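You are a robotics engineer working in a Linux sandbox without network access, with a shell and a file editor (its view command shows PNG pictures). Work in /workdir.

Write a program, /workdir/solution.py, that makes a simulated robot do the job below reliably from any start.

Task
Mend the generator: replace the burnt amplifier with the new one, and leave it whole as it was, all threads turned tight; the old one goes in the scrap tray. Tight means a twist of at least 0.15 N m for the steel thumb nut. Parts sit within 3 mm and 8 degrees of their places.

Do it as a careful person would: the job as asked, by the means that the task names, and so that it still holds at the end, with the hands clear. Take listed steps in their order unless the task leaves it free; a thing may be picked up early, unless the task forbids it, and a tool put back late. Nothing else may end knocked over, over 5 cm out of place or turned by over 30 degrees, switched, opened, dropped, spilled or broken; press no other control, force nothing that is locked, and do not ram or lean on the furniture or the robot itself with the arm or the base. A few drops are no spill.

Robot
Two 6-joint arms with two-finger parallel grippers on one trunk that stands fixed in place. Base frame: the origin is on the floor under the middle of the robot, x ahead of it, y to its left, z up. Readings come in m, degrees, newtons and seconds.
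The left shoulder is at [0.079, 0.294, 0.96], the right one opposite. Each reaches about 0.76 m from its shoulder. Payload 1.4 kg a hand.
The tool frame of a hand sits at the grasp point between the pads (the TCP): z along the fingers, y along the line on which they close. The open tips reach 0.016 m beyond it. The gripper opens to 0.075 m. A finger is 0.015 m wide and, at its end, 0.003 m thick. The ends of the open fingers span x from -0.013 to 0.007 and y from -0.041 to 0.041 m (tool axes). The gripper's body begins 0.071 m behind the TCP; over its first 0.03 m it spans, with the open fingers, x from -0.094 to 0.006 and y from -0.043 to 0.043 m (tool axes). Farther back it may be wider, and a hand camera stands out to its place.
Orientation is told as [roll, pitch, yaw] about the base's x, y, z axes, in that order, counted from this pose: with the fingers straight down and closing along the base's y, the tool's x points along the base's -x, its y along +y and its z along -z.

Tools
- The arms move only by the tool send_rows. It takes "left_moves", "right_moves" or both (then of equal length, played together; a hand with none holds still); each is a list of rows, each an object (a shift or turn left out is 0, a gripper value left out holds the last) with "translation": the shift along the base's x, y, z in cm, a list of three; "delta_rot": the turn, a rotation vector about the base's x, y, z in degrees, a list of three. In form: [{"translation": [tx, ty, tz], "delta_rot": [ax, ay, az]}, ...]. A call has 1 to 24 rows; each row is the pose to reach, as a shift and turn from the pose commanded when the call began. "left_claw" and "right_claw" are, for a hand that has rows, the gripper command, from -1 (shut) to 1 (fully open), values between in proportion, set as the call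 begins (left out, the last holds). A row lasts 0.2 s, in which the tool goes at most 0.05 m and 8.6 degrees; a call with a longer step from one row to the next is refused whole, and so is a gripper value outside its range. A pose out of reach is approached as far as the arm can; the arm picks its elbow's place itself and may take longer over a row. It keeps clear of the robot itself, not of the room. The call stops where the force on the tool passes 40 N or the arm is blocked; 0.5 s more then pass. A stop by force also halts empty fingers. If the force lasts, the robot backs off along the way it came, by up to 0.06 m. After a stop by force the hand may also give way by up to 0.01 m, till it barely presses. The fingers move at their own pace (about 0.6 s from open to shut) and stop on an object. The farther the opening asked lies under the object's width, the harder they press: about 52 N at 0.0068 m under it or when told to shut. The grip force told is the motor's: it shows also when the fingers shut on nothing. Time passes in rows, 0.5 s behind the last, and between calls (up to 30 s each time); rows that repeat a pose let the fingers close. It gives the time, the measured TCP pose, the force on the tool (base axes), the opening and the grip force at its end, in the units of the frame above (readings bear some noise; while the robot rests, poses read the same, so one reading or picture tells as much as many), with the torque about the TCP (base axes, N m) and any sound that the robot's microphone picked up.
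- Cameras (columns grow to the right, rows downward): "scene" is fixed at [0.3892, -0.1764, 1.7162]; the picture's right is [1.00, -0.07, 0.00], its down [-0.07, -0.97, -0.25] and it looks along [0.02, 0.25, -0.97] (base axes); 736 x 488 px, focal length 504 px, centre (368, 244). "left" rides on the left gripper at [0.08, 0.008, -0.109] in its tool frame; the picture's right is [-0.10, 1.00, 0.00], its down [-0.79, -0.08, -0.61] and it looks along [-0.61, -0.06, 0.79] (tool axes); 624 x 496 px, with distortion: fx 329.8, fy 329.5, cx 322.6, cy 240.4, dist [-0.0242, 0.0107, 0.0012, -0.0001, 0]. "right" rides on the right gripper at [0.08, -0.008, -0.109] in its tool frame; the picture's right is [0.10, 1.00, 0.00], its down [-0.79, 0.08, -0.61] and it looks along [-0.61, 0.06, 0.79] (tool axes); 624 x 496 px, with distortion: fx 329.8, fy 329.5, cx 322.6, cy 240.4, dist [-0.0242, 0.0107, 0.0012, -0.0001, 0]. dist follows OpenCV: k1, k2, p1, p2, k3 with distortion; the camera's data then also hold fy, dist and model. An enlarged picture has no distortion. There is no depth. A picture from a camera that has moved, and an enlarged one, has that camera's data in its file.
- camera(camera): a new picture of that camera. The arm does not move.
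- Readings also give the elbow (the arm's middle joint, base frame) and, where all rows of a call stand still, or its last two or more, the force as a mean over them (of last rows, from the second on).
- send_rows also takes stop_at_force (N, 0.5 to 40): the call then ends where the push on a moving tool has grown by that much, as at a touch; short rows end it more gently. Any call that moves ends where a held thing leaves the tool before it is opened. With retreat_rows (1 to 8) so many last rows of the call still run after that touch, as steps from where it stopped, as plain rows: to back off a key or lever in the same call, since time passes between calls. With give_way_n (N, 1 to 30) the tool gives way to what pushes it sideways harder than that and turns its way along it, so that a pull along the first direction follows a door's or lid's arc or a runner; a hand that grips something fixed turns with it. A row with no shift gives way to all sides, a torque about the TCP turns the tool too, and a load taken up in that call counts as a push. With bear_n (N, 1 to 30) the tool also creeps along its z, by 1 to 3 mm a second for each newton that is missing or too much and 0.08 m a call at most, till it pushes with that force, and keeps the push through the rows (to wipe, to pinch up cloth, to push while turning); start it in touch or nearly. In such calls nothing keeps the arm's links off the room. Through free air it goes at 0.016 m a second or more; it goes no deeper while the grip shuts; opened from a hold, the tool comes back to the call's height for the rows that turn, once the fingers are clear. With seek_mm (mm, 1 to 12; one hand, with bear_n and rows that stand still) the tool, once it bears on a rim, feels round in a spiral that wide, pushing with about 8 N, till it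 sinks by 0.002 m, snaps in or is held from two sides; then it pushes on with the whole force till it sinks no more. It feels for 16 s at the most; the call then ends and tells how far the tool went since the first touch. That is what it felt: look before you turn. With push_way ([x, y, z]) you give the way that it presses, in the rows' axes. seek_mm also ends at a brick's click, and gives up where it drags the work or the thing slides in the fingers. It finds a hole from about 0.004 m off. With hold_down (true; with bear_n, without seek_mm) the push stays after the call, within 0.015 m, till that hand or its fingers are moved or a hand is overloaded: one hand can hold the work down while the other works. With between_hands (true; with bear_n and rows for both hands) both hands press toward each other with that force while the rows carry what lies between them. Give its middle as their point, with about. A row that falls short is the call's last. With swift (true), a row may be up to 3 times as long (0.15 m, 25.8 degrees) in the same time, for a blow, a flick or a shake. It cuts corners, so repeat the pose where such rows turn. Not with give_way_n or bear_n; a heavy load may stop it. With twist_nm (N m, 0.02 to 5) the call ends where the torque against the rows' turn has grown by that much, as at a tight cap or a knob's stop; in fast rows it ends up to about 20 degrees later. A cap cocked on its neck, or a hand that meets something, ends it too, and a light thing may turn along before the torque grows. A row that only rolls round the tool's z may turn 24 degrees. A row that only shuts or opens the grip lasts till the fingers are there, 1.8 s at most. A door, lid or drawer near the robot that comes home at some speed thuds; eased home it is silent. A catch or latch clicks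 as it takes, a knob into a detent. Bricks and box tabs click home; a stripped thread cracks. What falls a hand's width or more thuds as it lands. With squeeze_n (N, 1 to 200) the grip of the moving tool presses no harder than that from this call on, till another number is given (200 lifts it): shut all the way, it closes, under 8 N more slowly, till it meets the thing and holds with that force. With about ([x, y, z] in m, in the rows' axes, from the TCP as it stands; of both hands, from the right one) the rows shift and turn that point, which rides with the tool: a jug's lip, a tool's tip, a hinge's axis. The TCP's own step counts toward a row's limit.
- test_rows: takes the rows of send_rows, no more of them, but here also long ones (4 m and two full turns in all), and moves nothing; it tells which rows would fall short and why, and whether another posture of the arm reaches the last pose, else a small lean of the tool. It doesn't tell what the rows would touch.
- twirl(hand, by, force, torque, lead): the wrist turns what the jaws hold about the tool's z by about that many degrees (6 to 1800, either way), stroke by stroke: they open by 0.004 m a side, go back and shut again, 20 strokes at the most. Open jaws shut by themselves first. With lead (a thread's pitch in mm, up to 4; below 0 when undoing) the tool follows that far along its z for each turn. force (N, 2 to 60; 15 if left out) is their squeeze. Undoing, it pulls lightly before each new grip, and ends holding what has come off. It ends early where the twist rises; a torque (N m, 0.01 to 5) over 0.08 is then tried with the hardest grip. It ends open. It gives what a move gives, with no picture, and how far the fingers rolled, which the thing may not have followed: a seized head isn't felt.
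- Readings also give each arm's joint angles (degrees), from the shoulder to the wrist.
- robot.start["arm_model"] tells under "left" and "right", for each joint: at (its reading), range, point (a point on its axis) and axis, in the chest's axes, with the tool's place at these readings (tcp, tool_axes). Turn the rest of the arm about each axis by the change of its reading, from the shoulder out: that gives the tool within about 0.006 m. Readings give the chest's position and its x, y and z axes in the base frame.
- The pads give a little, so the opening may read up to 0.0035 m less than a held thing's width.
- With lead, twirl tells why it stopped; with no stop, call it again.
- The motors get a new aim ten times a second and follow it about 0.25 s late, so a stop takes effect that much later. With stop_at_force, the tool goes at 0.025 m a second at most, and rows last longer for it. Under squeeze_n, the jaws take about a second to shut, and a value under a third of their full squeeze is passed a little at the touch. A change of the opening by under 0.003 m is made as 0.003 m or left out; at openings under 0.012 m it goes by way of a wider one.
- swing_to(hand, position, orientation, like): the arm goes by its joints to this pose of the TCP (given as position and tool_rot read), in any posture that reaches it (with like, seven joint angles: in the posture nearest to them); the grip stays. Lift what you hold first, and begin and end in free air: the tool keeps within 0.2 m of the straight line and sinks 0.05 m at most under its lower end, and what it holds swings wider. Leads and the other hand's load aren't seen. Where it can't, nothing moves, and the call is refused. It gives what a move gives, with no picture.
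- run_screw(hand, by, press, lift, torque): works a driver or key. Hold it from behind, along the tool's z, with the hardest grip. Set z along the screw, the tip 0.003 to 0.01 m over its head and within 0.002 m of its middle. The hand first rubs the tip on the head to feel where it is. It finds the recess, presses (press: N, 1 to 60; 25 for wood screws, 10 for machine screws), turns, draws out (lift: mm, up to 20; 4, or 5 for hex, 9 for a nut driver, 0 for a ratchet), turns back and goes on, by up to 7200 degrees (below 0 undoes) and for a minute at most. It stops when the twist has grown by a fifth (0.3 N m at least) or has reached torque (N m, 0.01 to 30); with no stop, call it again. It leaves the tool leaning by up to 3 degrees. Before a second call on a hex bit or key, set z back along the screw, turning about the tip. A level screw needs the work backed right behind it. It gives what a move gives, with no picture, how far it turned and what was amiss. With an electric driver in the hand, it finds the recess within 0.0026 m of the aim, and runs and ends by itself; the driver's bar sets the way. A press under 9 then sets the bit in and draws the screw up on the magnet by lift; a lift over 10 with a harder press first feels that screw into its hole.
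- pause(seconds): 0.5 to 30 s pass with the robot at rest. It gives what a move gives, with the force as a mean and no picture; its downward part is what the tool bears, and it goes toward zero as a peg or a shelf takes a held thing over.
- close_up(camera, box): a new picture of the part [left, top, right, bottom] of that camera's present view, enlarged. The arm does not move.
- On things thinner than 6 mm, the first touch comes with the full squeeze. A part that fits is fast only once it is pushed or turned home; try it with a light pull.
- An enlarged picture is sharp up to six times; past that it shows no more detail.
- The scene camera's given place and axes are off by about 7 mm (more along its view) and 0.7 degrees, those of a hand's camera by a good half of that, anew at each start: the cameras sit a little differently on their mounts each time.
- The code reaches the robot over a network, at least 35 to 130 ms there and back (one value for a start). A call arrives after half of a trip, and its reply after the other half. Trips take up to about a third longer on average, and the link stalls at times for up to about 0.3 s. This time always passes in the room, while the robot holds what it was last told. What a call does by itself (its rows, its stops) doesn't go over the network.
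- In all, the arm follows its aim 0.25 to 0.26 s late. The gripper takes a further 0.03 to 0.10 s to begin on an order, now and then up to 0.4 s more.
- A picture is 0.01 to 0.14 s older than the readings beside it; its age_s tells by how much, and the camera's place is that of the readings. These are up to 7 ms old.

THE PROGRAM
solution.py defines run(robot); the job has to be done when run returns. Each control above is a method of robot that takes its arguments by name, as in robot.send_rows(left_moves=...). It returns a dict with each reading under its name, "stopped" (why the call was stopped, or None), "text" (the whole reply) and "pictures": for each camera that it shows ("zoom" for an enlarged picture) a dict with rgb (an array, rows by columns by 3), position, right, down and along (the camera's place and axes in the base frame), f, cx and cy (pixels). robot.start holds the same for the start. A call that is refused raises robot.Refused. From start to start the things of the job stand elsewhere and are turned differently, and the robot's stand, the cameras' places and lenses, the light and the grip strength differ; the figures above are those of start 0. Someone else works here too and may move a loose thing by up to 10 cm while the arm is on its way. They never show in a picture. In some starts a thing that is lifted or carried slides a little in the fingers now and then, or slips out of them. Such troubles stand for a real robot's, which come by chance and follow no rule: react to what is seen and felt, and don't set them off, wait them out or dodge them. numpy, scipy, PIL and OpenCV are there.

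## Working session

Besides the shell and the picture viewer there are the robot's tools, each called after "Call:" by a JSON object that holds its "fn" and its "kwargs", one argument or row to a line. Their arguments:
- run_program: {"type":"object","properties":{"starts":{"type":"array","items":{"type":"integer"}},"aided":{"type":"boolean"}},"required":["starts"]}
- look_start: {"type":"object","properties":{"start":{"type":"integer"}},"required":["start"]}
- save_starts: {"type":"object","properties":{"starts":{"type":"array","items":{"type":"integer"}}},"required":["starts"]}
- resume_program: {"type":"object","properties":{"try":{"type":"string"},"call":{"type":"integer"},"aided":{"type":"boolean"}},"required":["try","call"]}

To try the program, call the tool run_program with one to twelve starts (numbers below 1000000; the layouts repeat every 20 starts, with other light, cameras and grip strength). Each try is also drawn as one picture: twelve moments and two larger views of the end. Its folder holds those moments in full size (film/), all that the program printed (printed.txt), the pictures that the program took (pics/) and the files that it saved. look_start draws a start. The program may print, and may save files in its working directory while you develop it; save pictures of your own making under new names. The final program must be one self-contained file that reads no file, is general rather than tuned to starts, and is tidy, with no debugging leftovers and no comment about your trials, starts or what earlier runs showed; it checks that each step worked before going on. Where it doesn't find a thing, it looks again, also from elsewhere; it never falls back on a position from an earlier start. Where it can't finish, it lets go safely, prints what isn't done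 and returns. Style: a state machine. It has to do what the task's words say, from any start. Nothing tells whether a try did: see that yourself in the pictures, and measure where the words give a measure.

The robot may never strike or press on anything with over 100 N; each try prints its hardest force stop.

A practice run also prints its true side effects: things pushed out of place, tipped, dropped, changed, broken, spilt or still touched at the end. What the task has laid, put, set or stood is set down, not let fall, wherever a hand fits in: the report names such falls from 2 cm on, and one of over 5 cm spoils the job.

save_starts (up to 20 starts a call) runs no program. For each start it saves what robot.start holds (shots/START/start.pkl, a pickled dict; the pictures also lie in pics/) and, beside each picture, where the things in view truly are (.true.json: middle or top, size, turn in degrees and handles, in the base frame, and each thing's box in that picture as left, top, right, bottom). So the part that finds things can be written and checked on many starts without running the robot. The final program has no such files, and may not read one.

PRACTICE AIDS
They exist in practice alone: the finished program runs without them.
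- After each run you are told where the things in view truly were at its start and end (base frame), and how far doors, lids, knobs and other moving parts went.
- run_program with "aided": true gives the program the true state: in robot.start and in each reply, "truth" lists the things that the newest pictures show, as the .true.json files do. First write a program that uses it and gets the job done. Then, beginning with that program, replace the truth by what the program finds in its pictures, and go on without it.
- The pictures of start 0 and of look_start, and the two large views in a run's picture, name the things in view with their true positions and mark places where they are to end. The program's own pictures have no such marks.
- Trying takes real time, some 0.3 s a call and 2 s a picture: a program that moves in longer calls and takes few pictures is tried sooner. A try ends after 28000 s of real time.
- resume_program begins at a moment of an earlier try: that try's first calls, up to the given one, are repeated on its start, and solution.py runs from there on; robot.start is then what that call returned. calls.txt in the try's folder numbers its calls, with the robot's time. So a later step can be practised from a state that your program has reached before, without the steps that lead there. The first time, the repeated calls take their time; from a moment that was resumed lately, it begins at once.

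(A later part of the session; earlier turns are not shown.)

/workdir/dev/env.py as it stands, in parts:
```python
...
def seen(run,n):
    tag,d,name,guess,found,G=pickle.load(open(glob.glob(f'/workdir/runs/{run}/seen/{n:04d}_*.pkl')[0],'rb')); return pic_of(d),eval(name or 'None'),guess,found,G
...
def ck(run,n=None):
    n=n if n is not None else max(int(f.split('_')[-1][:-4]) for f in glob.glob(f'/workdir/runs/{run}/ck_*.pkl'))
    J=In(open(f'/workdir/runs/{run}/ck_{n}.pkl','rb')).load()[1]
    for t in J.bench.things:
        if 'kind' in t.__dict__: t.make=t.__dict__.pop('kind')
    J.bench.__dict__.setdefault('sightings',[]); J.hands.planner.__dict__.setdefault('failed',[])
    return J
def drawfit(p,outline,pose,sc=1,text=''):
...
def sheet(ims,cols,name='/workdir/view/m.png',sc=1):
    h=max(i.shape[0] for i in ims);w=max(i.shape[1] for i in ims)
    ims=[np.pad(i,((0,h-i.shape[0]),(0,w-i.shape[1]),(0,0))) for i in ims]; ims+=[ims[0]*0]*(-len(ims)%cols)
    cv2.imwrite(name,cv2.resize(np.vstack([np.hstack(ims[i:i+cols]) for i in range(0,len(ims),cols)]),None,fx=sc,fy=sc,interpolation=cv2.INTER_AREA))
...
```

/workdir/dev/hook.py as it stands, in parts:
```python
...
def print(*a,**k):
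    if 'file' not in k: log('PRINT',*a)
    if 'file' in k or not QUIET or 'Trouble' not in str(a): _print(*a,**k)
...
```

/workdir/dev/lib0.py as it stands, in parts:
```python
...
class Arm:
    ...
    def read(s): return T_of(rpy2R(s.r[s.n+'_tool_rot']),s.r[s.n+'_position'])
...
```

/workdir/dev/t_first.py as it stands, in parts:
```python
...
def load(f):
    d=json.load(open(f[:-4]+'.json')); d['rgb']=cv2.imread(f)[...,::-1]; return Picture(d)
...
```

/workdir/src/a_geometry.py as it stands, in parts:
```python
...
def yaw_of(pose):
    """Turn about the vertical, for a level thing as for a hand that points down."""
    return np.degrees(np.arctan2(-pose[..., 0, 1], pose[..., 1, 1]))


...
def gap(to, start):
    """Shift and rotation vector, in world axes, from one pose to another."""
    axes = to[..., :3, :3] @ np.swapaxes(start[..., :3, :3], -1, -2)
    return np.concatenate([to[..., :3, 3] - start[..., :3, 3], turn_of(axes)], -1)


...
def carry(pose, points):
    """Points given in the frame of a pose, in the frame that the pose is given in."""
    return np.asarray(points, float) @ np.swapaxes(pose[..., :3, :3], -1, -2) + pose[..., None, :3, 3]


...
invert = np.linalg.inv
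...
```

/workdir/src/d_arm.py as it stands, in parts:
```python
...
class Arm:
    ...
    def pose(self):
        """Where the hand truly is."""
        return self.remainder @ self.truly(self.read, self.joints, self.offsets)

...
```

```bash
cd /workdir && sed -n 50,62p runs/055_start141/log.txt | cut -c1-220; sed -n 80,100p runs/055_start141/log.txt | cut -c1-220; cat dev/pics.py; python3 dev/pics.py 055_start141 185 186 198 204 209 210
```

```text
#170   389s  taking: left yaw15 lean0
#170   389s  taking: left yaw15 lean0
#175   400s  shut_on: hand[ 0.7 12.7 59.3] y15 l0 F[ 0.5  0.  -0.2] Mz0.02 op47.1 part[ 0.  -0.6  0.1] tilt[-0.2  0.4] y-0.1
#175   400s  pull_out L
#179   408s lay L G[-168  -23    0]y-60l0
#181   410s  regard: True m=0.91 s=0.66 grip[  4.  -11.6  23.1] tilt[-0.1 -0.3] moved[ 1.  -0.1  0.2  0.1 -0.3  0.2]
#184   416s ===== SCRAP_AMPLIFIER
#184   416s inspect L scrap tray
#187   420s  measure: scrap tray True m=0.89 s=1.00 G[148.7  70.  -14.8   0.9   2.   76. ] d[ 11.3  -5.5 -14.8]
#187   420s take burnt amplifier .
#187   420s  taking: left yaw-0 lean0
#187   420s  taking: left yaw-0 lean0
#192   435s  shut_on: hand[ 0.3 15.7 40.8] y0 l0 F[ 0.  -0.3  0.4] Mz-0.03 op23.3 part[ 0.3 -0.3 -0.1] tilt[-0.2  0. ] y0.2
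#216   468s measure: burnt amplifier False m=0.11 s=1.00 G[131.1  56.1   6.6  -0.   -0.  164.8] d[-1.  -0.9  2.6]
#216   468s take burnt amplifier .
#216   468s  taking: left yaw-0 lean0
#216   468s  inspect L burnt amplifier
#219   478s   measure: burnt amplifier True m=0.95 s=1.00 G[ 49.4 -90.6   0.2  -0.1   0.   -0.1] d[-0.4  0.4  0.2]
#219   478s  taking: left yaw-0 lean0
#221   482s  measure: burnt amplifier True m=0.97 s=1.00 G[ 49.2 -90.4   0.2  -0.3   0.    0. ] d[0.  0.3 0. ]
#223   486s  measure: burnt amplifier True m=0.97 s=1.00 G[ 49.4 -91.4  -0.1  -0.2  -0.   -0.1] d[-0.6 -0.9 -0.3]
#224   488s  shut_on: hand[ 48.4 -90.   27.4] y-0 l0 F[-1.2  0.7  0.8] Mz-0.01 op22.9
#224   488s lay L G[167  74   8]y135l11
#227   495s  regard: True m=0.83 s=0.99 grip[-0.8 -0.1 27.2] tilt[-0.2  0.2] moved[ 0.1 -0.2  0.1 -0.2 -0.2  0.1]
#230   502s inspect L scrap tray
#233   507s  measure: scrap tray True m=1.00 s=1.00 G[170.7  73.1   2.2  -0.1  -0.3  74.7] d[-0.2 -4.9  2.2]
#235   507s measure: burnt amplifier True m=0.88 s=1.00 G[165.4  76.6   5.4  -0.1  -0.2 134.4] d[ 0.3 -1.6  1.4]
#235   507s ===== FIT_AMPLIFIER
#235   507s fit_part new amplifier
#235   507s  insert new amplifier
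#235   507s   take new amplifier .
#235   507s    taking: left yaw-0 lean0
#235   507s    inspect L new amplifier
#238   511s     measure: new amplifier True m=0.96 s=1.00 G[-118.6   53.    -0.2   -0.     0.3   29.7] d[-0.4  0.5 -0.2]
import sys,glob,cv2,numpy as np
run=sys.argv[1]; want=list(map(int,sys.argv[2:]))
calls=[int(l.split()[0]) for l in open(f'/workdir/runs/{run}/calls.txt') if l.split()[-1] in('camera','close_up')]
files=[f for f in sorted(glob.glob(f'/workdir/runs/{run}/pics/*.png'),key=lambda f:int(f.split('/')[-1].split('_')[0])) if not f.split('/')[-1].startswith('000')]
print(len(calls),len(files)); m=dict(zip(calls,files)); ims=[]
for w in want:
    c=min(calls,key=lambda c:abs(c-w)); im=cv2.resize(cv2.imread(m[c]),(520,413)); cv2.putText(im,str(c),(4,22),0,.8,(0,255,255),2); ims.append(im)
ims+=[ims[0]*0]*(-len(ims)%3)
cv2.imwrite('/workdir/view/m.png',np.vstack([np.hstack(ims[i:i+3]) for i in range(0,len(ims),3)]))
170 170
```

```bash
cd /workdir && cat src/b_shapes.py
```

```text
# ------------------------------------------------------------------------------------ shapes
# An edge is a row of point, outward normal, tangent and the mix of red, green and blue that
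# falls when the edge is crossed outwards (zeros: any change of colour).

TEAL, YELLOW, RED, ORANGE, BROWN = (-1, .6, .4), (.5, .5, -1), (1, -1, 0), (1, 0, -1), (.3, -1, 0)
LIGHT, DARK, ANY = (1 / 3,) * 3, (-1 / 3,) * 3, (0, 0, 0)

KNOB_SEATS = [(-30, -28, 40), (30, -28, 40)]
NUT_SEATS = [(-58, 28, 39), (58, 28, 39)]
COVER_SEAT = (0, 0, 36)
AMPLIFIER_SEAT = (0, 16, 12.8)
BOSS = (0, 13)              # the speaker on the cover, by which the cover is held
THREAD_PITCH, THREAD_LENGTH = 0.8, 5.0
TRAY_FLOOR, CASE_FLOOR, COVER_TOP, BOSS_TOP = 4.0, 10.0, 39.0, 53.0
AMPLIFIER_BOXES = np.array([[(-20, -13, 7.5), (20, 13, 9)], [(-12, -12, 9), (12, 12, 21)],     # board, heat sink
                            [(-15, -9, .7), (-13, 9, 7.5)], [(13, -9, .7), (15, 9, 7.5)],       # blades
                            [(-19, -3, 9), (19, 3, 17)]])                                       # capacitors


def edge_rows(points, normals, tangents, colour):
    return np.hstack(np.broadcast_arrays(points, normals, tangents, np.array(colour, float)))


def line(start, end, normal, colour, count):
    run = np.subtract(end, start, dtype=float)
    points = start + np.outer((np.arange(count) + .5) / count, run)
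    return edge_rows(points, np.array(normal, float), run / length(run), colour)


def ring(centre, radius, colour, count):
    angle = np.arange(count) * 2 * np.pi / count
    normals = np.column_stack([np.cos(angle), np.sin(angle), 0 * angle])
    return edge_rows(centre + radius * normals, normals, np.cross(UP, normals), colour)


def rectangle(sides, top, colour, spacing, corner=0.0, eye=None, foot=None):
    """Four edges. With an eye, the outline of a box: the walls that face it end at the foot."""
    rows = []
    for normal in np.array([[1, 0, 0], [0, 1, 0], [-1, 0, 0], [0, -1, 0]]):
        out = abs(normal[:2]) @ sides / 2
        half = sum(sides) / 2 - out - corner
        middle = normal * out + UP * (foot if eye is not None and eye @ normal > out else top)
        along = np.cross(UP, normal) * half
        rows.append(line(middle - along, middle + along, normal, colour, int(2 * half / spacing) + 1))
    return np.vstack(rows)


def cylinder(radius, low, high, colour, eye, face=False):
    """The outline of a cylinder as seen from the eye; with face, also all round the end that shows."""
    facing, aside = np.arctan2(eye[1], eye[0]), np.arccos(radius / max(length(eye[:2]), radius))
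    count = round((high - low) / 1.6 * length(eye[:2]) / length(eye))
    rows = [line(radius * normal + low * UP, radius * normal + high * UP, normal, colour, count)
            for normal in turn(np.outer(np.degrees([facing - aside, facing + aside]), UP))[..., 0]]
    for height, way in ((low, -1), (high, 1)):
        rim = ring((0, 0, height), radius, colour, round(3.6 * radius))
        flank_shows, end_shows = rim[:, 3:6] @ eye > radius, way * (eye[2] - height) > 0
        rim[:, 5] = way
        rows.append(rim[(flank_shows != end_shows) | (face and end_shows)])
    return np.vstack(rows)


def block(corners, colour, eye):
    """The outline of a box, given by its lowest and highest corner, as seen from the eye."""
    shows, rows = np.array([eye < corners[0], eye > corners[1]]), []
    for axes, sides in product(([1, 2], [2, 0], [0, 1]), product((0, 1), repeat=2)):
        if shows[sides, axes].sum() == 1:
            ends, normal = corners.copy(), np.zeros(3)
            ends[:, axes], normal[axes] = corners[sides, axes], np.subtract(sides, .5) * 2 ** .5
            in_sight = length(np.cross(ends[1] - ends[0], eye)) / length(eye)
            rows.append(line(*ends, normal, colour, round(in_sight / 1.7)))
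    return np.vstack(rows)


def clear_of(boxes, rows, eye):
    """The edges beside which the eye looks past all the boxes."""
    spans = np.sort((boxes[:, :, None] - eye) / (rows[:, :3] + 0.5 * rows[:, 3:6] - eye + 1e-9), axis=1)
    return rows[(spans[:, 0].max(-1) > spans[:, 1].min(-1)).all(0)]


def posed(rows, pose):
    axes = pose[:3, :3].T
    return np.hstack([carry(pose, rows[:, :3]), rows[:, 3:6] @ axes, rows[:, 6:9] @ axes, rows[:, 9:]])


def outline_at(pose, outline, eye):
    return posed(outline(carry(invert(pose), [eye])[0]), pose)


def knob_outline(eye):
    return ring((0, 0, 16.3), 8.1, YELLOW, 24)


def nut_outline(eye):
    return np.vstack([ring((0, 0, 14), 12.25, ANY, 50), ring((0, 0, 14), 2.8, DARK, 12)])


def whole_knob_outline(eye):
    rows, slope = [cylinder(10.75, 0, 15, ANY, eye)], (eye[2] - 8) / length(eye)
    if slope > 0.1:
        rows.append(ring((0, 0, 16.3), 8.1, YELLOW, round(20 + 50 * slope)))
    if slope < -0.3:
        rows.append(ring((0, 0, 0), 3.05, DARK, 20))
    return np.vstack(rows)


def whole_nut_outline(eye):
    rows, slope = [cylinder(12.25, 4, 14, ANY, eye, face=True)], (eye[2] - 7) / length(eye)
    if abs(slope) > 0.3:
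        rows.append(ring((0, 0, 14 * (slope > 0)), 2.8, DARK, 24))
    if -0.7 < slope < 0.3:
        hub = ring((0, 0, 0), 6.9, ANY, 30)
        rows.append(hub[hub[:, 3:6] @ eye > 0])
    return np.vstack(rows)


def cover_outline(eye):
    return rectangle((150, 104), 3, TEAL, 4, corner=4, eye=eye, foot=1.2)


def whole_cover_outline(eye):
    holes = [ring((x, y, 3), radius, ANY, 8) for seats, radius in ((KNOB_SEATS, 3.5), (NUT_SEATS, 3))
             for x, y, _ in seats]
    return np.vstack([cover_outline(eye), *holes])


def case_outline(eye):
    return np.vstack([rectangle((150, 104), 36, LIGHT, 5, corner=6),
                      rectangle((144, 98), 36, DARK, 5, corner=3)])


def fin_edges(start, end, count):
    """Both edges of each of the seven fins of the heat sink, between two points in y and z."""
    return np.vstack([line((x + .76 * s, *start), (x + .76 * s, *end), (s, 0, 0), LIGHT, count)
                      for x in np.linspace(-11.23, 11.23, 7) for s in (-1, 1)])


FIN_TOPS, FIN_ENDS = fin_edges((-11, 21), (11, 21), 4), [fin_edges((y, 13), (y, 21), 2) for y in (-11.75, 11.75)]


def amplifier_outline(eye, board=RED):
    low = np.vstack([rectangle((40, 26), 9.2, board, 2, corner=2)]
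                    + [ring((x, 0, 17.2), 3.18, ANY, 16) for x in (-16, 16)])
    sight = (eye - low[:, :3]) / (eye[2] - low[:, 2:3])
    behind_sink = [abs(low[:, :2] + sight[:, :2] * share * (21 - low[:, 2:3])).max(1) < 12.5
                   for share in (.3, .6, 1)]
    return np.vstack([FIN_TOPS, low[~np.any(behind_sink, 0)]])


def whole_amplifier_outline(eye):
    sight = eye / length(eye)
    body = np.vstack([block(box, BROWN, eye) for box in AMPLIFIER_BOXES[:2]])
    blades = np.vstack([block(box, YELLOW, eye) for box in AMPLIFIER_BOXES[2:4]])
    rows = [clear_of(AMPLIFIER_BOXES, body, eye), blades if sight[2] < 0 else clear_of(AMPLIFIER_BOXES, blades, eye)]
    if sight[2] > 0.3:
        rows.append(FIN_TOPS)
    if abs(sight[1]) > max(0.5, -sight[2]):
        rows.append(FIN_ENDS[int(sight[1] > 0)])
    return np.vstack(rows)


def tray_outline(eye):
    outer, inner = (rectangle(sides, 24, ANY, 4, corner=7) for sides in ((96, 86), (90, 80)))
    faces_eye = lambda rows: ((eye - rows[:, :3]) * rows[:, 3:6]).sum(1) > 0
    return np.vstack([rectangle((96, 86), 24, ORANGE, 4, corner=8, eye=eye, foot=0),
                      outer[faces_eye(outer)], inner[~faces_eye(inner)]])


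def finger_outline(opening):
    rows = []
    for s in (-1, 1):
        tip, heel, blade, outer_tip, knuckle, root = np.array([
            [5.57, 0, 16], [-5.45, 0, 16], [-24.38, 0, -7.4], [6.23, 2.54, 16], [7.2, 6.86, -12.5],
            [7.2, 24.04, -53.4]]) * (1, s, 1) + (0, s * opening / 2, 0)
        for a, b, normal, count, margin in (
                (tip, heel, (0, -s, 0), 10, .1), (heel, blade, (0, -s, 0), 16, .06),
                (outer_tip, knuckle, (0, s, 0), 20, .08), (knuckle, root, (0, s, 0), 16, .13),
                (tip, outer_tip, UP, 4, .25)):
            rows.append(line(a + margin * (b - a), b - margin * (b - a), normal, DARK, count))
    return np.vstack(rows)


def hand_solids(opening):
    """Corners of convex pieces that hold the two fingers and the gripper's body (tool frame)."""
    blade = np.array([[6, 0, 16], [6, 3, 16], [-6, 0, 16], [-6, 3, 16], [7, 7, -12], [7, 0, -12],
                      [-25, 0, -7], [-25, 6, -7]])
    root = np.array([[7, 7, -12], [7, 0, -12], [-25, 0, -7], [-25, 6, -7], [7, 25, -53], [7, 0, -70],
                     [7, 25, -70], [-50, 0, -43], [-50, 20, -43]])
    body = np.array([[x, y, z] for x in (-94, 8) for y in (-58, 58) for z in (-60, -95)])
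    return [(piece + (0, opening / 2, 0)) * (1, s, 1) for piece in (blade, root) for s in (-1, 1)] + [body]


def hand_points(opening):
    """Points all over the fingers, the gripper's body and the camera (tool frame)."""
    camera = box_corners((44, 60, 44)) + (80, 0, -131)
    return np.array([a + share * (b - a) for solid in (*hand_solids(opening), camera)
                     for a, b in combinations(solid, 2) for share in (0, 1 / 3, 2 / 3, 1)])


def post(place, width, height):
    return (*place[:2], 0), (width, width, height), width / 2


def walls(x, y, height):
    return [piece for s in (-1, 1) for piece in (((s * (x / 2 - 2), 0, 0), (4, y, height), 0),
                                                 ((0, s * (y / 2 - 2), 0), (x, 4, height), 0))]


@dataclass
class Kind:
    """How one kind of thing looks, is held and goes into its seat."""
    size: tuple
    period: float           # the turn after which it looks the same; 0 if it is round
    outline: Callable       # eye -> edges, for the exact pose
    patches: np.ndarray     # edges whose two sides are compared in the coarse search
    span: float             # the distance of these two sides from the edge
    solids: list            # place, size and corner radius of the pieces that a hand keeps clear of
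    reach: float = 3.0      # how far from a guess its edges are looked for
    rough: float = 0.25     # how far its true edges may lie from the outline
    aliases: tuple = ((0, 0, 0),)   # shifts and turns by which a coarse search may be misled
    likeness: float = 0.55      # the share of its edges that must match when it is searched for
    hold: tuple = (0, 0, 0)     # where the grasp point goes
    yaws: tuple = tuple(range(0, 360, 15))      # from which the fingers can shut on it
    width: float = 0.0          # between the fingers
    slack: float = 3.0          # by how much it may be narrower
    entry: float = 0.0          # the height over its seat at which it meets its studs or sockets
    play: float = 1.0           # how far aside it may be there and still slide in
    lead: float = 3.0           # how much deeper than that a light push takes it if it has found them
    rest: float = 0.0           # the height over its seat down to which it can be pushed
    push: float = 0.0           # N that take it there
    snaps: bool = False         # whether it is a push fit
    attitudes: tuple = ()       # the ways in which it may lie after a fall, each a kind of its own
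    tilt: float = 0.0           # of such a kind: how far it has toppled about its y axis
    slants: tuple = ()          # by how much it may lean on something besides
    crosswise: object = None    # the same again, but taken by its other two sides

    @property
    def opening(self):
        return self.width + 18

    def fills(self, opening):
        return -self.slack < opening - self.width < 3

    def postures(self):
        """The poses in which it may rest on a floor at the origin."""
        slants = [0 * UP] + [slant * turn(way * UP)[0] for slant, way in product(self.slants, range(0, 360, 45))]
        poses = frame(axes=turn(slants))[:, None] @ level((0, 0, 0), np.arange(0, self.period or 1, 12))
        return resting(poses.reshape(-1, 4, 4), self.size)

    def sketch(self, eye):
        """Edges that tell roughly how it lies, and the distance at which their two sides are compared."""
        return (self.patches, self.span) if self.size[0] > 50 else (self.outline(eye), 0.65 * self.reach)


def toppled(kind, place, tilt, spin=0, **changes):
    """A kind that has been spun about its z axis, tilted about y, and has its old origin at that place."""
    pose = frame(place, turn((0, tilt, 0)) @ turn(spin * UP))
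    return replace(kind, tilt=tilt, outline=partial(outline_at, pose, kind.outline), **changes)


def round_attitudes(kind, outline, body, colour, underside):
    """A round part upright, on its side and upside down; body: the two ends of its widest piece."""
    kind = replace(kind, outline=outline, reach=2, rough=0.5, slants=(20, 40, 60))
    radius, height, waist = kind.width / 2, kind.size[2], np.mean(body)
    side = toppled(kind, (-waist, 0, radius), 90, period=360, size=(2 * waist, *kind.size[:2]), slants=(),
                   yaws=(0, 90, 180, 270), slack=kind.width - np.ptp(body) + 3, span=3,
                   patches=rectangle((np.ptp(body) + 2, kind.width), radius, colour, 4))
    return kind, side, toppled(kind, (0, 0, height), 180, patches=underside)


def amplifier_attitudes(kind):
    """An amplifier upright, on its long side and upside down. It is set up by the ends of its board."""
    kind = replace(kind, outline=whole_amplifier_outline, reach=3, rough=0.5, aliases=((0, 0, 0),), likeness=0.42,
                   slants=(25, 50), patches=rectangle((36, 24), 12, BROWN, 6), span=7)
    by_ends = replace(kind, width=40, slack=14, hold=(0, 0, 23))
    side = toppled(by_ends, (-8.3, 0, 13), 90, 90, period=360, size=(21, 40, 26),
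                   patches=rectangle((16, 34), 13, BROWN, 6))
    inverted = toppled(by_ends, (0, 0, 21), 180, yaws=(90, 270))
    return (replace(kind, crosswise=replace(by_ends, yaws=(90, 270), hold=(0, 0, 20))), side,
            replace(inverted, crosswise=replace(inverted, yaws=(0, 180), width=26, slack=5, tilt=0)))


AMPLIFIER_ENDS = np.vstack(
    [line((20 * s, -10, 9), (20 * s, 10, 9), (s, 0, 0), RED, 4) for s in (-1, 1)]
    + [line((14 * s, 13 * t, 9), (19 * s, 13 * t, 9), (0, t, 0), RED, 2) for s in (-1, 1) for t in (-1, 1)]
    + [line((12.5 * s, 6 * t, 9), (12.5 * s, 12 * t, 9), (-s, 0, 0), RED, 1) for s in (-1, 1) for t in (-1, 1)])
COVER_PATCHES = np.vstack([rectangle((150, 104), 3, TEAL, 14, corner=8), ring((*BOSS, 17), 21, np.negative(TEAL), 16)])
NUT_PATCHES = np.vstack([ring((0, 0, 14), 12.3, ANY, 16), ring((0, 0, 14), 2.8, DARK, 6)])
NUT_UNDERSIDE = np.vstack([ring((0, 0, 7), 13, ANY, 14), ring((0, 0, 14), 2.8, DARK, 8)])
CASE_PATCHES = np.vstack([rectangle(sides, 36, DARK, 12) for sides in ((144, 98), (139, 93))])
TRAY_PATCHES = np.vstack([rectangle((96, 86), z, ORANGE, 16, corner=8) for z in (0, 24)])
CASE_SOLIDS = [*walls(150, 104, 36), *(post(seat, 8, 53) for seat in KNOB_SEATS + NUT_SEATS),
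               *(post(seat, 16, 22) for seat in KNOB_SEATS), *(((x, 16, 0), (6, 22, 17), 0) for x in (-13, 13))]

KNOB = Kind((22, 22, 16.3), 0, knob_outline, ring((0, 0, 16.3), 8.1, YELLOW, 12), 3, [post((0, 0), 22, 16.3)],
            hold=(0, 0, 19), width=20.5, entry=11, push=16, snaps=True)
NUT = Kind((25, 25, 14), 0, nut_outline, NUT_PATCHES, 2, [post((0, 0), 25, 14)], rough=0.5,
           hold=(0, 0, 19), width=23.8, entry=12, rest=THREAD_LENGTH, push=3)
COVER = Kind((150, 104, 17), 360, cover_outline, COVER_PATCHES, 7, [post(BOSS, 48, 14)], reach=6,
             hold=(*BOSS, 22), width=46.8, entry=15, play=1.5, push=3)
NEW_AMPLIFIER = Kind((40, 26, 21), 180, amplifier_outline, AMPLIFIER_ENDS, 3, [((0, 0, 0), (40, 26, 21), 0)],
                     reach=1.5, aliases=tuple((x, 0, 0) for x in (0, -2, 2, -4, 4)),
                     hold=(0, 0, 26.5), yaws=(0, 180), width=23.5,
                     entry=6.4, play=0.8, lead=0.6, push=17, snaps=True)
BURNT_AMPLIFIER = replace(NEW_AMPLIFIER, outline=partial(amplifier_outline, board=DARK),
                          patches=rectangle((42, 28), 10, DARK, 6), span=5)
OPEN_CASE = Kind((150, 104, 57), 180, case_outline, CASE_PATCHES, 4, CASE_SOLIDS, reach=8,
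                 hold=(*BOSS, 58), width=46.8)
TRAY = Kind((96, 86, 24), 180, tray_outline, TRAY_PATCHES, 6, walls(96, 86, 24),
            reach=8, rough=1, aliases=tuple(product((0, -9, 9), (0, -9, 9), (0, 90))), likeness=0.8)
KNOB.attitudes = round_attitudes(KNOB, whole_knob_outline, (0, 15), DARK, ring((0, 0, 9), 11.25, DARK, 16))
NUT.attitudes = round_attitudes(NUT, whole_nut_outline, (4, 14), ANY, NUT_UNDERSIDE)
COVER.attitudes = (replace(COVER, outline=whole_cover_outline, slants=(12, 24, 36)),)
NEW_AMPLIFIER.attitudes = BURNT_AMPLIFIER.attitudes = amplifier_attitudes(NEW_AMPLIFIER)
```

View /workdir/view/m.png

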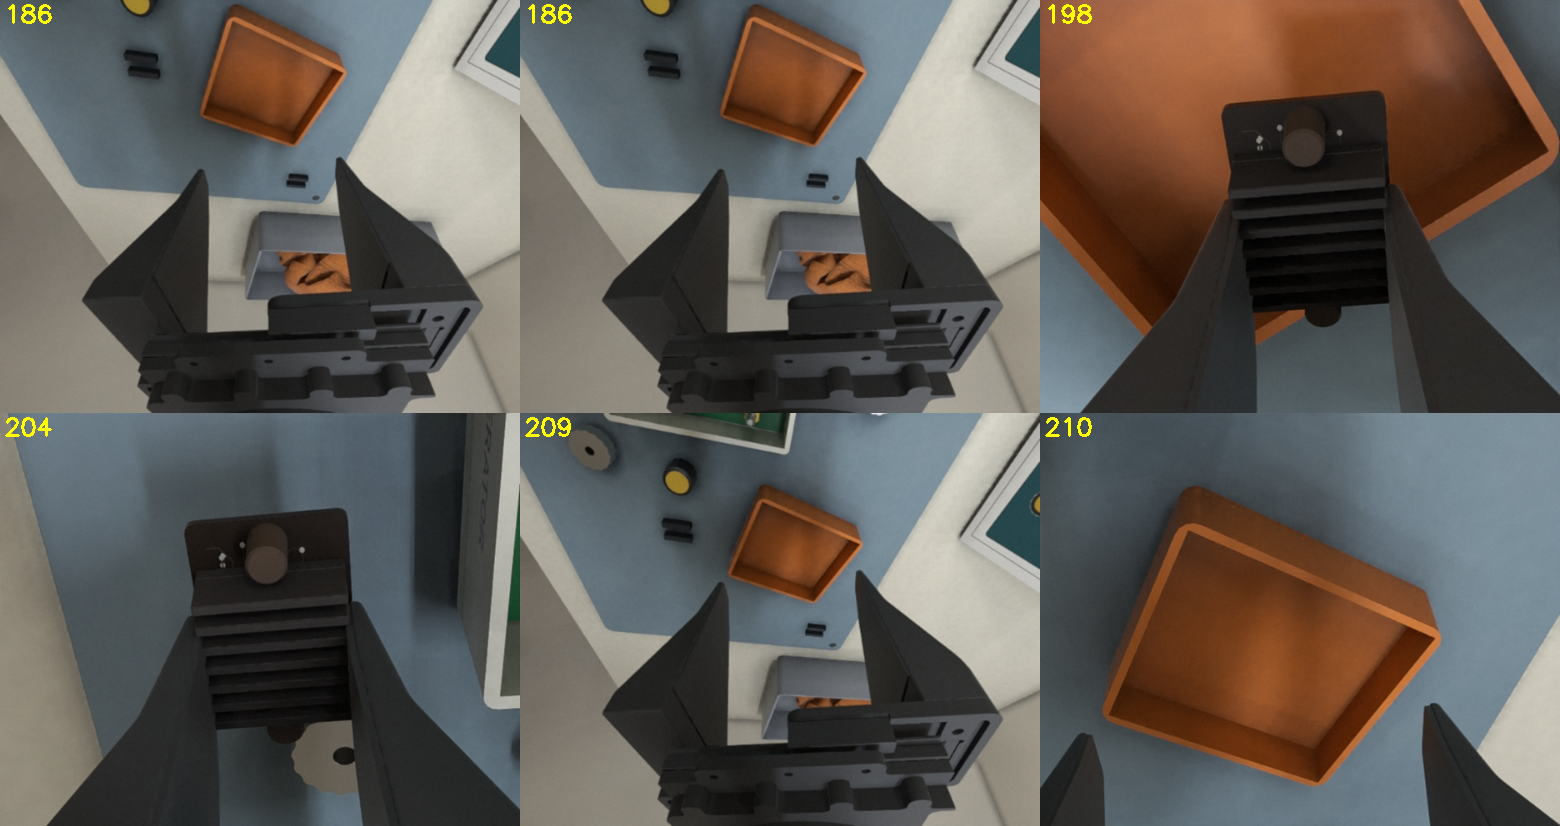

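```bash
cd /workdir && grep -n "scrap tray" runs/055_start141/log.txt | cut -c1-200; cat src/c_vision.py
```

```text
10:#19     35s measure: scrap tray True m=1.00 s=0.48 G[163.8  74.4  -0.    0.1  -0.2  75.4] d[ 7.3  9.2 -0. ]
57:#184   416s inspect L scrap tray
58:#187   420s  measure: scrap tray True m=0.89 s=1.00 G[148.7  70.  -14.8   0.9   2.   76. ] d[ 11.3  -5.5 -14.8]
69:#199   450s PRINT Trouble in 'lay the burnt amplifier in the scrap tray': something is in the way of the burnt amplifier.
74:#207   466s inspect L scrap tray
75:#210   468s  measure: scrap tray True m=1.00 s=1.00 G[166.6  73.8   0.9  -0.2  -0.3  75. ] d[-3.7 -7.5  0.9]
91:#230   502s inspect L scrap tray
92:#233   507s  measure: scrap tray True m=1.00 s=1.00 G[170.7  73.1   2.2  -0.1  -0.3  74.7] d[-0.2 -4.9  2.2]
# ------------------------------------------------------------------------------------ vision

class Picture:
    """A picture, the pose of its camera and the pixels that the hand hides."""

    def __init__(self, data):
        self.image = cv2.GaussianBlur(np.asarray(data["rgb"], np.float32), (0, 0), 0.7)
        self.size = np.array(self.image.shape[1::-1])
        self.focal = np.array([data["f"], data.get("fy", data["f"])])
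        self.centre = np.array([data["cx"], data["cy"]]) - 0.5
        self.distortion = data.get("dist", np.zeros(5))
        self.pose = frame(1000 * np.array(data["position"]) - MAT_LEVEL * UP,
                          square_axes([data["right"], data["down"], data["along"]]))
        self.hidden = np.zeros(self.image.shape[:2], np.uint8)

    def pixels(self, points):
        """Where points of the world lie in the picture."""
        local = (points - self.pose[:3, 3]) @ self.pose[:3, :3]
        x, y = np.moveaxis(local[..., :2] / np.maximum(local[..., 2:], 1), -1, 0)
        k1, k2, p1, p2, k3 = self.distortion
        r2 = np.minimum(x * x + y * y, 2.5)
        scale = 1 + r2 * (k1 + r2 * (k2 + r2 * k3))
        bent = np.stack([x * scale + 2 * p1 * x * y + p2 * (r2 + 2 * x * x),
                         y * scale + p1 * (r2 + 2 * y * y) + 2 * p2 * x * y], -1)
        return np.clip(bent * self.focal + self.centre, -2e4, 2e4)

    def box_round(self, points, margin):
        """The part of the picture, in its own proportions, that holds the points."""
        pixels = self.pixels(points)
        low, high = pixels.min(0) - margin, pixels.max(0) + margin
        half = self.size / 2 * np.clip(((high - low) / self.size).max(), 1 / 6, 1)
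        middle = np.clip((low + high) / 2, half, self.size - half)
        return [int(round(v)) for v in (*(middle - half), *(middle + half))]

    def hide(self, solid):
        hull = cv2.convexHull(np.round(self.pixels(solid)).astype(np.int32))
        cv2.fillConvexPoly(self.hidden, hull, 1)
        cv2.polylines(self.hidden, [hull], True, 1, 5)

    def without(self, solids):
        picture = copy(self)
        picture.hidden = self.hidden.copy()
        for solid in solids:
            picture.hide(solid)
        return picture

    def shows(self, pixels):
        inside = ((pixels > 3) & (pixels < self.size - 4)).all(-1)
        column, row = np.moveaxis(np.clip(np.round(pixels).astype(int), 0, self.size - 1), -1, 0)
        return inside & (self.hidden[row, column] == 0)

    def colours(self, pixels):
        x, y = np.moveaxis(pixels.astype(np.float32), -1, 0)
        return cv2.remap(self.image, x, y, cv2.INTER_LINEAR, borderMode=cv2.BORDER_REPLICATE)

    def squarely(self, points):
        """Logarithms of the colours at a grid of points; NaN where they are not in view."""
        pixels = self.pixels(points)
        return np.where(self.shows(pixels)[..., None], np.log(self.colours(pixels) + 6), np.nan)


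def grid(cells, step):
    """Level points round the origin, indexed by y and x."""
    offsets = np.arange(-cells, cells + 1) * float(step)
    return np.stack([*np.meshgrid(offsets, offsets), np.zeros((len(offsets),) * 2)], -1)


def smoothed(marks, operation):
    return cv2.morphologyEx(marks.astype(np.uint8), operation, np.ones((3, 3), np.uint8)) > 0


def search(picture, kind, around, radius, yaws, handicap=lambda places: 0):
    """Slides and turns a shape in the plane of a pose; yields scores and their poses, the best first."""
    patches, span, step = kind.patches, kind.span, kind.span / 2
    cells = int(radius / step)
    border = int((length(patches[:, :2], axis=1).max() + span) / step) + 2
    planes = {z: picture.squarely(carry(around, grid(cells + border, step) + z * UP)) for z in set(patches[:, 2])}
    layers = {key: planes[key[0]] @ np.float32(key[1:]) if any(key[1:]) else planes[key[0]]
              for key in {(row[2], *row[9:]) for row in patches}}
    places = grid(cells, step)
    best, best_yaw = np.full(places.shape[:2], -np.inf), np.zeros(places.shape[:2])
    for yaw in yaws if kind.period else (0,):
        sides = [np.round((patches[:, :3] + s * span * patches[:, 3:6]) @ turn(yaw * UP).T / step)
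                 .astype(int)[:, :2] + border for s in (-1, 1)]
        total = np.zeros(places.shape[:2], np.float32)
        for row, *spots in zip(patches, *sides, np.roll(sides[1], 1, 0)):
            inner, outer, beside = (layers[(row[2], *row[9:])][y:y + len(places), x:x + len(places)] for x, y in spots)
            contrast = inner - outer
            if not row[9:].any():
                contrast = length(contrast, axis=2) - length(outer - beside, axis=2)
            total += np.nan_to_num(np.tanh(2.5 * contrast), copy=False)
        best_yaw[total > best], best = yaw, np.maximum(best, total)
    scores = best / len(patches) - handicap(carry(around, places))
    while True:
        cell = np.unravel_index(scores.argmax(), scores.shape)
        yield scores[cell], around @ level(places[cell], best_yaw[cell])
        scores[length(places - places[cell], axis=-1) < kind.size[1] / 2] = -np.inf


def project_edges(picture, pose, edges):
    """For each edge of a shape: its pixel, and the directions along it and outwards across it."""
    pixels, ahead, outside = (picture.pixels(carry(pose, edges[:, :3] + 0.1 * way))
                              for way in (0, edges[:, 6:9], edges[:, 3:6]))
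    along = (ahead - pixels) / (length(ahead - pixels, axis=1, keepdims=True) + 1e-9)
    across = along[:, ::-1] * (1, -1)
    return pixels, along, across * np.sign((across * (outside - pixels)).sum(1, keepdims=True))


def slide(picture, kind, pose):
    """Slides a shape across the view, whichever way it lies; gives the best score and the pose for it."""
    edges, span = kind.sketch(carry(invert(pose), [picture.pose[:3, 3]])[0])
    pixels, _, across = project_edges(picture, pose, edges)
    scale = picture.focal[0] / carry(invert(picture.pose), [pose[:3, 3]])[0, 2]
    shifts = grid(11, span).reshape(-1, 3)
    inner, outer = (picture.colours(pixels[:, None] + scale * (shifts[:, :2] + s * span * across[:, None])) + 6
                    for s in (-1, 1))
    fall = np.log(inner / outer)
    contrast = np.where(edges[:, 9:].any(1)[:, None], (fall * edges[:, None, 9:]).sum(2), length(fall, axis=2))
    scores = np.tanh(2.5 * contrast).mean(0)
    return scores.max(), frame(picture.pose[:3, :3] @ shifts[scores.argmax()]) @ pose


def trace_edges(picture, pose, edges, reach):
    """For each edge of a shape: the best match across it, that direction, and whether one was found."""
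    pixels, along, across = project_edges(picture, pose, edges)
    offsets = np.arange(-reach - 2, reach + 2.01, 0.5)
    samples = pixels[:, None] + offsets[:, None] * across[:, None]
    profile = sum(picture.colours(samples + side * along[:, None]) for side in (-1.5, 0, 1.5)) / 3
    fall, offsets = profile[:, :-4] - profile[:, 4:], offsets[2:-2]
    strength = np.where(edges[:, 9:].any(1)[:, None], (fall * edges[:, None, 9:]).sum(2),
                        length(fall, axis=2) / 1.7)
    peak = (strength >= np.roll(strength, 1, 1)) & (strength > np.roll(strength, -1, 1))
    merit = (peak * strength * np.exp(-0.5 * (offsets / reach) ** 2))[:, 2:-2]
    best, each = merit.argmax(1) + 2, np.arange(len(edges))
    before, top, after = (strength[each, best + k] for k in (-2, 0, 2))
    offset = offsets[best] + np.clip(0.5 * (before - after) / np.minimum(before - 2 * top + after, -1e-6), -1, 1)
    matches = pixels + offset[:, None] * across
    return matches, across, (merit.max(1) > 4) & picture.shows(matches)


@dataclass
class Fit:
    pose: np.ndarray
    matched: float          # share of the edges in view that lie on an edge of the picture
    seen: float             # share of the edges that are in view
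    pinned: float           # share that matches in the direction in which the edges hold it least

    @property
    def good(self):
        return self.matched > 0.55 and self.seen > 0.25

    @property
    def merit(self):
        return self.matched * self.seen ** 0.3

    @property
    def certainty(self):
        """Stricter than the merit: a few parallel lines, which many things have, count for little."""
        return (self.matched + min(self.matched, self.pinned)) / 2 * self.seen ** 0.4


def fit(picture, outline, guess, reach, doubt, rough=0.25):
    """Fits a shape to the picture's edges.

    reach: how far (mm) its edges may lie from the guess. doubt: how far each of the three shifts
    and three turns, in the shape's own axes, is expected to be off.
    """
    scale = picture.focal[0] / length(picture.pose[:3, 3] - guess[:3, 3])
    grain = max(1.0, rough * scale)
    prior = np.diag(1 / np.square(np.array(doubt, float)))
    change, pose = np.zeros(6), guess
    trials = np.vstack([np.zeros(6), 1e-3 * np.eye(6)])
    for span in np.geomspace(max(reach * scale, 2 * grain), 2 * grain, 6):
        edges = outline(carry(invert(pose), picture.pose[None, :3, 3])[0])
        matches, across, found = trace_edges(picture, pose, edges, span)
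        for sharpness in (2, 3, 4, 5):
            pixels = picture.pixels(carry(guess @ nudge(change + trials), edges[:, :3]))
            misses = ((pixels - matches) * across).sum(2)
            slopes = (misses[1:] - misses[0]) / 1e-3
            weights = found / (1 + (misses[0] / max(0.6 * grain, span / sharpness)) ** 2) ** 2 / grain ** 2
            change = change - np.linalg.solve((slopes * weights) @ slopes.T + prior,
                                              slopes @ (weights * misses[0]) + prior @ change)
        pose = guess @ nudge(change)
    in_view = picture.shows(pixels[0])
    hits = found & in_view & (abs(misses[0]) < grain)
    firmness = [np.linalg.eigvalsh(across[some].T @ across[some])[0] for some in (hits, in_view)]
    return Fit(pose, hits.sum() / max(in_view.sum(), 1), in_view.mean(), firmness[0] / max(firmness[1], 1))
```

```bash
cd /workdir && cat > dev/t1.py <<'EOF'
exec(open('/workdir/dev/env.py').read())
p,k,guess,found,G=seen('055_start141',187)
print(p.pose[:3,3],guess[:3,3],found[:3,3],yaw_of(guess),yaw_of(found),carry(invert(G),[p.pose[:3,3],guess[:3,3],found[:3,3]]))
J=ck('055_start141',184); b=J.bench; arm=b.arms[0]
print(arm.offsets, arm.looks, b.tray.pose[:3,3])
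p2,k,guess2,found2,G=seen('055_start141',210)
print(p2.pose[:3,3],guess2[:3,3],found2[:3,3])
sheet([drawfit(p,k.outline,guess),drawfit(p,k.outline,found),drawfit(p2,k.outline,found2)],3)
EOF
python3 dev/t1.py; sed -n 175,190p runs/055_start141/calls.txt; sed -n 44,58p runs/055_start141/log.txt | cut -c1-200
```

```text
[412.8 115.2 215.5] [502.2  57.2   0. ] [513.5  51.8 -14.8] 30.458950251159354 31.033763488368812 [[ 32.6  43.8 215.5]
 [136.8  65.9   0. ]
 [148.7  70.  -14.8]]
[  0.2   0.6   0.1  -3.9   1.3  -0.6 -27.5 -17.1   2.7   0.   -0.6  -0.2   0.3   0.   -0.4   0.1  -0.1   0. ] 31 [527.3  44.2  -0. ]
[393.2 124.4 218.5] [532.5  49.2   0. ] [528.9  41.7   0.9]
175 399.6 s send_rows
176 403.9 s send_rows
177 404.7 s send_rows
178 408.5 s send_rows
179 408.6 s camera
180 410.5 s send_rows
181 410.6 s close_up
182 413.6 s send_rows
183 414.6 s send_rows
184 416.1 s send_rows
185 420.0 s send_rows
186 420.1 s camera
187 420.3 s close_up
188 428.8 s send_rows
189 428.9 s camera
190 432.8 s send_rows
#163   377s lay L G[103 -79   0]y0l0
#165   379s  regard: True m=0.68 s=0.76 grip[-0.7  0.  18.8] tilt[ 0.  -0.4] moved[-0.1  0.2 -0.   0.2 -0.3  0. ]
#168   385s ===== LIFT_COVER
#168   385s taking: left yaw15 lean0
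#170   389s vacant True G[-168  -23    0]y-60l0 struck 1
#170   389s take cover
#170   389s  taking: left yaw15 lean0
#170   389s  taking: left yaw15 lean0
#175   400s  shut_on: hand[ 0.7 12.7 59.3] y15 l0 F[ 0.5  0.  -0.2] Mz0.02 op47.1 part[ 0.  -0.6  0.1] tilt[-0.2  0.4] y-0.1
#175   400s  pull_out L
#179   408s lay L G[-168  -23    0]y-60l0
#181   410s  regard: True m=0.91 s=0.66 grip[  4.  -11.6  23.1] tilt[-0.1 -0.3] moved[ 1.  -0.1  0.2  0.1 -0.3  0.2]
#184   416s ===== SCRAP_AMPLIFIER
#184   416s inspect L scrap tray
#187   420s  measure: scrap tray True m=0.89 s=1.00 G[148.7  70.  -14.8   0.9   2.   76. ] d[ 11.3  -5.5 -14.8]
```

View /workdir/view/m.png

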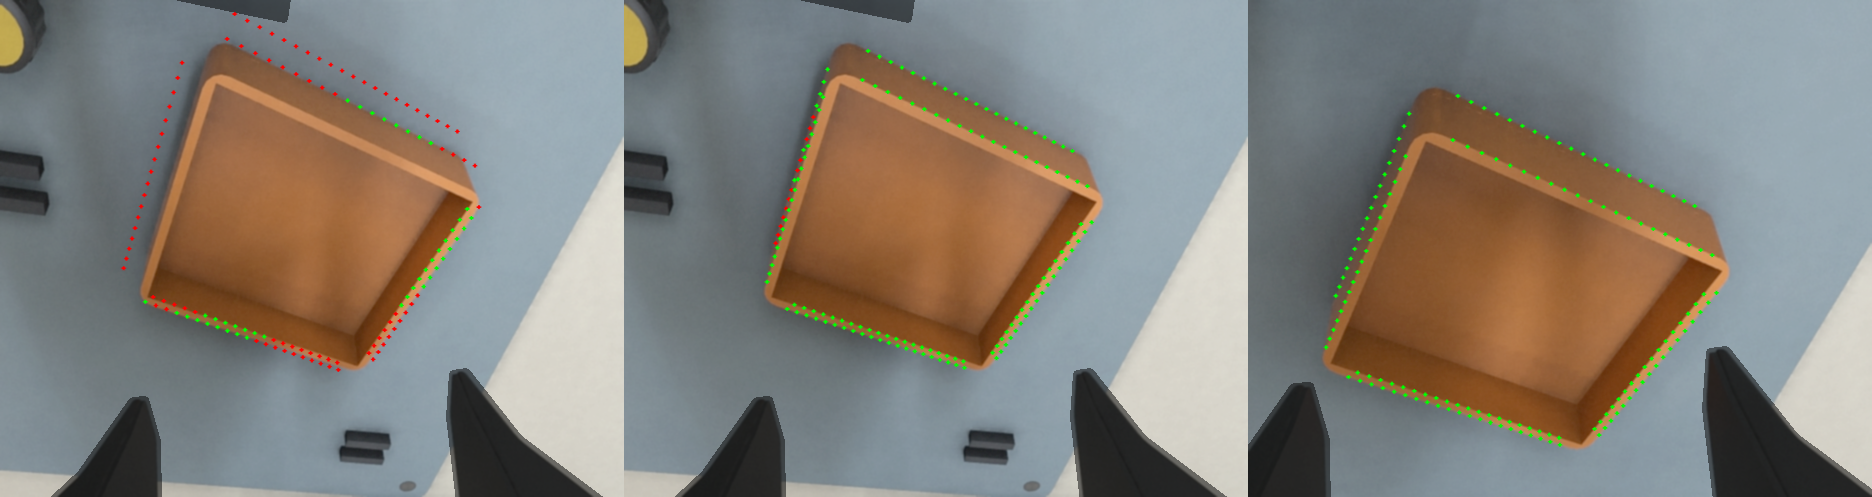

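```bash
cd /workdir && cat > dev/t1.py <<'EOF'
exec(open('/workdir/dev/env.py').read())
import json
run='055_start141'
calls=[int(l.split()[0]) for l in open(f'/workdir/runs/{run}/calls.txt') if l.split()[-1] in('camera','close_up')]
files=[f for f in sorted(glob.glob(f'/workdir/runs/{run}/pics/*.png'),key=lambda f:int(f.split('/')[-1].split('_')[0])) if not f.split('/')[-1].startswith('000')]
m=dict(zip(calls,files))
for c in (186,187,209,210,232,233):
    d=json.load(open(m[c].replace('.png','.json'))); print(c,m[c],{k:d[k] for k in d if k in('position','along','age_s')})
for c in (187,210,233):
    p=seen(run,c)[0]; print(c,p.pose[:3,3],p.pose[:3,2]*100)
for n in (184,199,235):
    J=ck(run,n); arm=J.bench.arms[0]; print(n,arm.offsets,gap(arm.remainder,np.eye(4)),arm.joints)
EOF
python3 dev/t1.py; grep -n "surprise" runs/055_start141/log.txt | cut -c1-200
```

```text
186 /workdir/runs/055_start141/pics/225_left.png {'position': [0.4317, 0.1367, 0.9634], 'along': [0.5861, -0.4102, -0.6988], 'age_s': 0.028}
187 /workdir/runs/055_start141/pics/226_zoom.png {'position': [0.4318, 0.1367, 0.9633], 'along': [0.5864, -0.4103, -0.6984], 'age_s': 0.027}
209 /workdir/runs/055_start141/pics/249_left.png {'position': [0.4118, 0.1464, 0.9667], 'along': [0.6066, -0.4003, -0.6869], 'age_s': 0.054}
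210 /workdir/runs/055_start141/pics/251_zoom.png {'position': [0.4118, 0.1464, 0.9667], 'along': [0.6066, -0.4003, -0.6868], 'age_s': 0.03}
232 /workdir/runs/055_start141/pics/274_left.png {'position': [0.4304, 0.1386, 0.9593], 'along': [0.5912, -0.4008, -0.6998], 'age_s': 0.052}
233 /workdir/runs/055_start141/pics/275_zoom.png {'position': [0.4304, 0.1386, 0.9593], 'along': [0.5913, -0.4008, -0.6998], 'age_s': 0.051}
187 [412.8 115.2 215.5] [ 62.9 -42.2 -65.3]
210 [393.2 124.4 218.5] [ 64.5 -41.8 -63.9]
233 [411.9 116.3 211.2] [ 63.  -41.9 -65.4]
184 [  0.2   0.6   0.1  -3.9   1.3  -0.6 -27.5 -17.1   2.7   0.   -0.6  -0.2   0.3   0.   -0.4   0.1  -0.1   0. ] [ 0.4 -1.4  1.1 -0.2  0.1  0.2] [ 29.9  10.2 141.   33.5  88.3 -59.2]
199 [  0.2   0.6   0.1  -3.9   1.3  -0.7 -27.4 -16.9   2.8   0.   -0.6  -0.2   0.3   0.   -0.4   0.1  -0.1   0. ] [-0.6  1.5  0.8 -0.1  0.1 -0.2] [ 16.9  62.   56.7  61.4  78.4 109.6]
235 [  0.2   0.6   0.1  -3.9   1.3  -0.7 -27.4 -16.9   2.8   0.   -0.6  -0.2   0.3   0.   -0.4   0.1  -0.1   0. ] [-0.6  1.5  0.8 -0.1  0.1 -0.2] [24.8 65.4 30.1 76.9 87.4 -1.8]
4:#5       7s sight r surprise [ -2.5 -37.8  -7.3  -5.    3.2   1. ] 
5:#7      10s sight r surprise [ 0.2 -0.4 -1.3 -0.3 -0.  -0. ] 
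6:#9      14s sight r surprise [-2.   0.8  0.7  0.1 -0.1  0.5] 
7:#12     24s sight l surprise [-14.5 -22.5   0.6  -0.9  -4.1  -1.4] 
8:#14     27s sight l surprise [-1.  -1.   0.6  0.1 -0.1 -0.3] 
9:#16     31s sight l surprise [-0.   0.3 -0.4  0.1  0.1  0.5] 
```

```bash
cd /workdir && python3 dev/pics.py 055_start141 186 232 189; grep -h "measure: scrap tray True" runs/0{47,50,55}_*/log.txt | sed -E 's/.*m=([0-9.]+) s=([0-9.]+) G\[(.*)\] d.*/\1 \2 \3/' | awk '{z=$5<0?-$5:$5; if (z>3.0) print}'; grep -h "measure: scrap tray True" runs/0{47,50,55}_*/log.txt | wc -l
```

```text
170 170
0.97 1.00 281.5  42.7  -4.3   1.3  -1.5 179.9
0.95 0.69  158.6   73.6   -5.9   -0.5    2.2 -138.4
1.00 0.51 239.6  43.5  13.8  -2.1  -2.8  89.8
1.00 1.00 271.   78.8   3.4  -0.5  -0.7  90.9
1.00 1.00 301.6  41.6   3.5   0.6  -0.7  -1.1
0.86 1.00 277.5  44.3  -4.2   0.4  -0.8 179.6
0.89 1.00 148.7  70.  -14.8   0.9   2.   76. 
107
```

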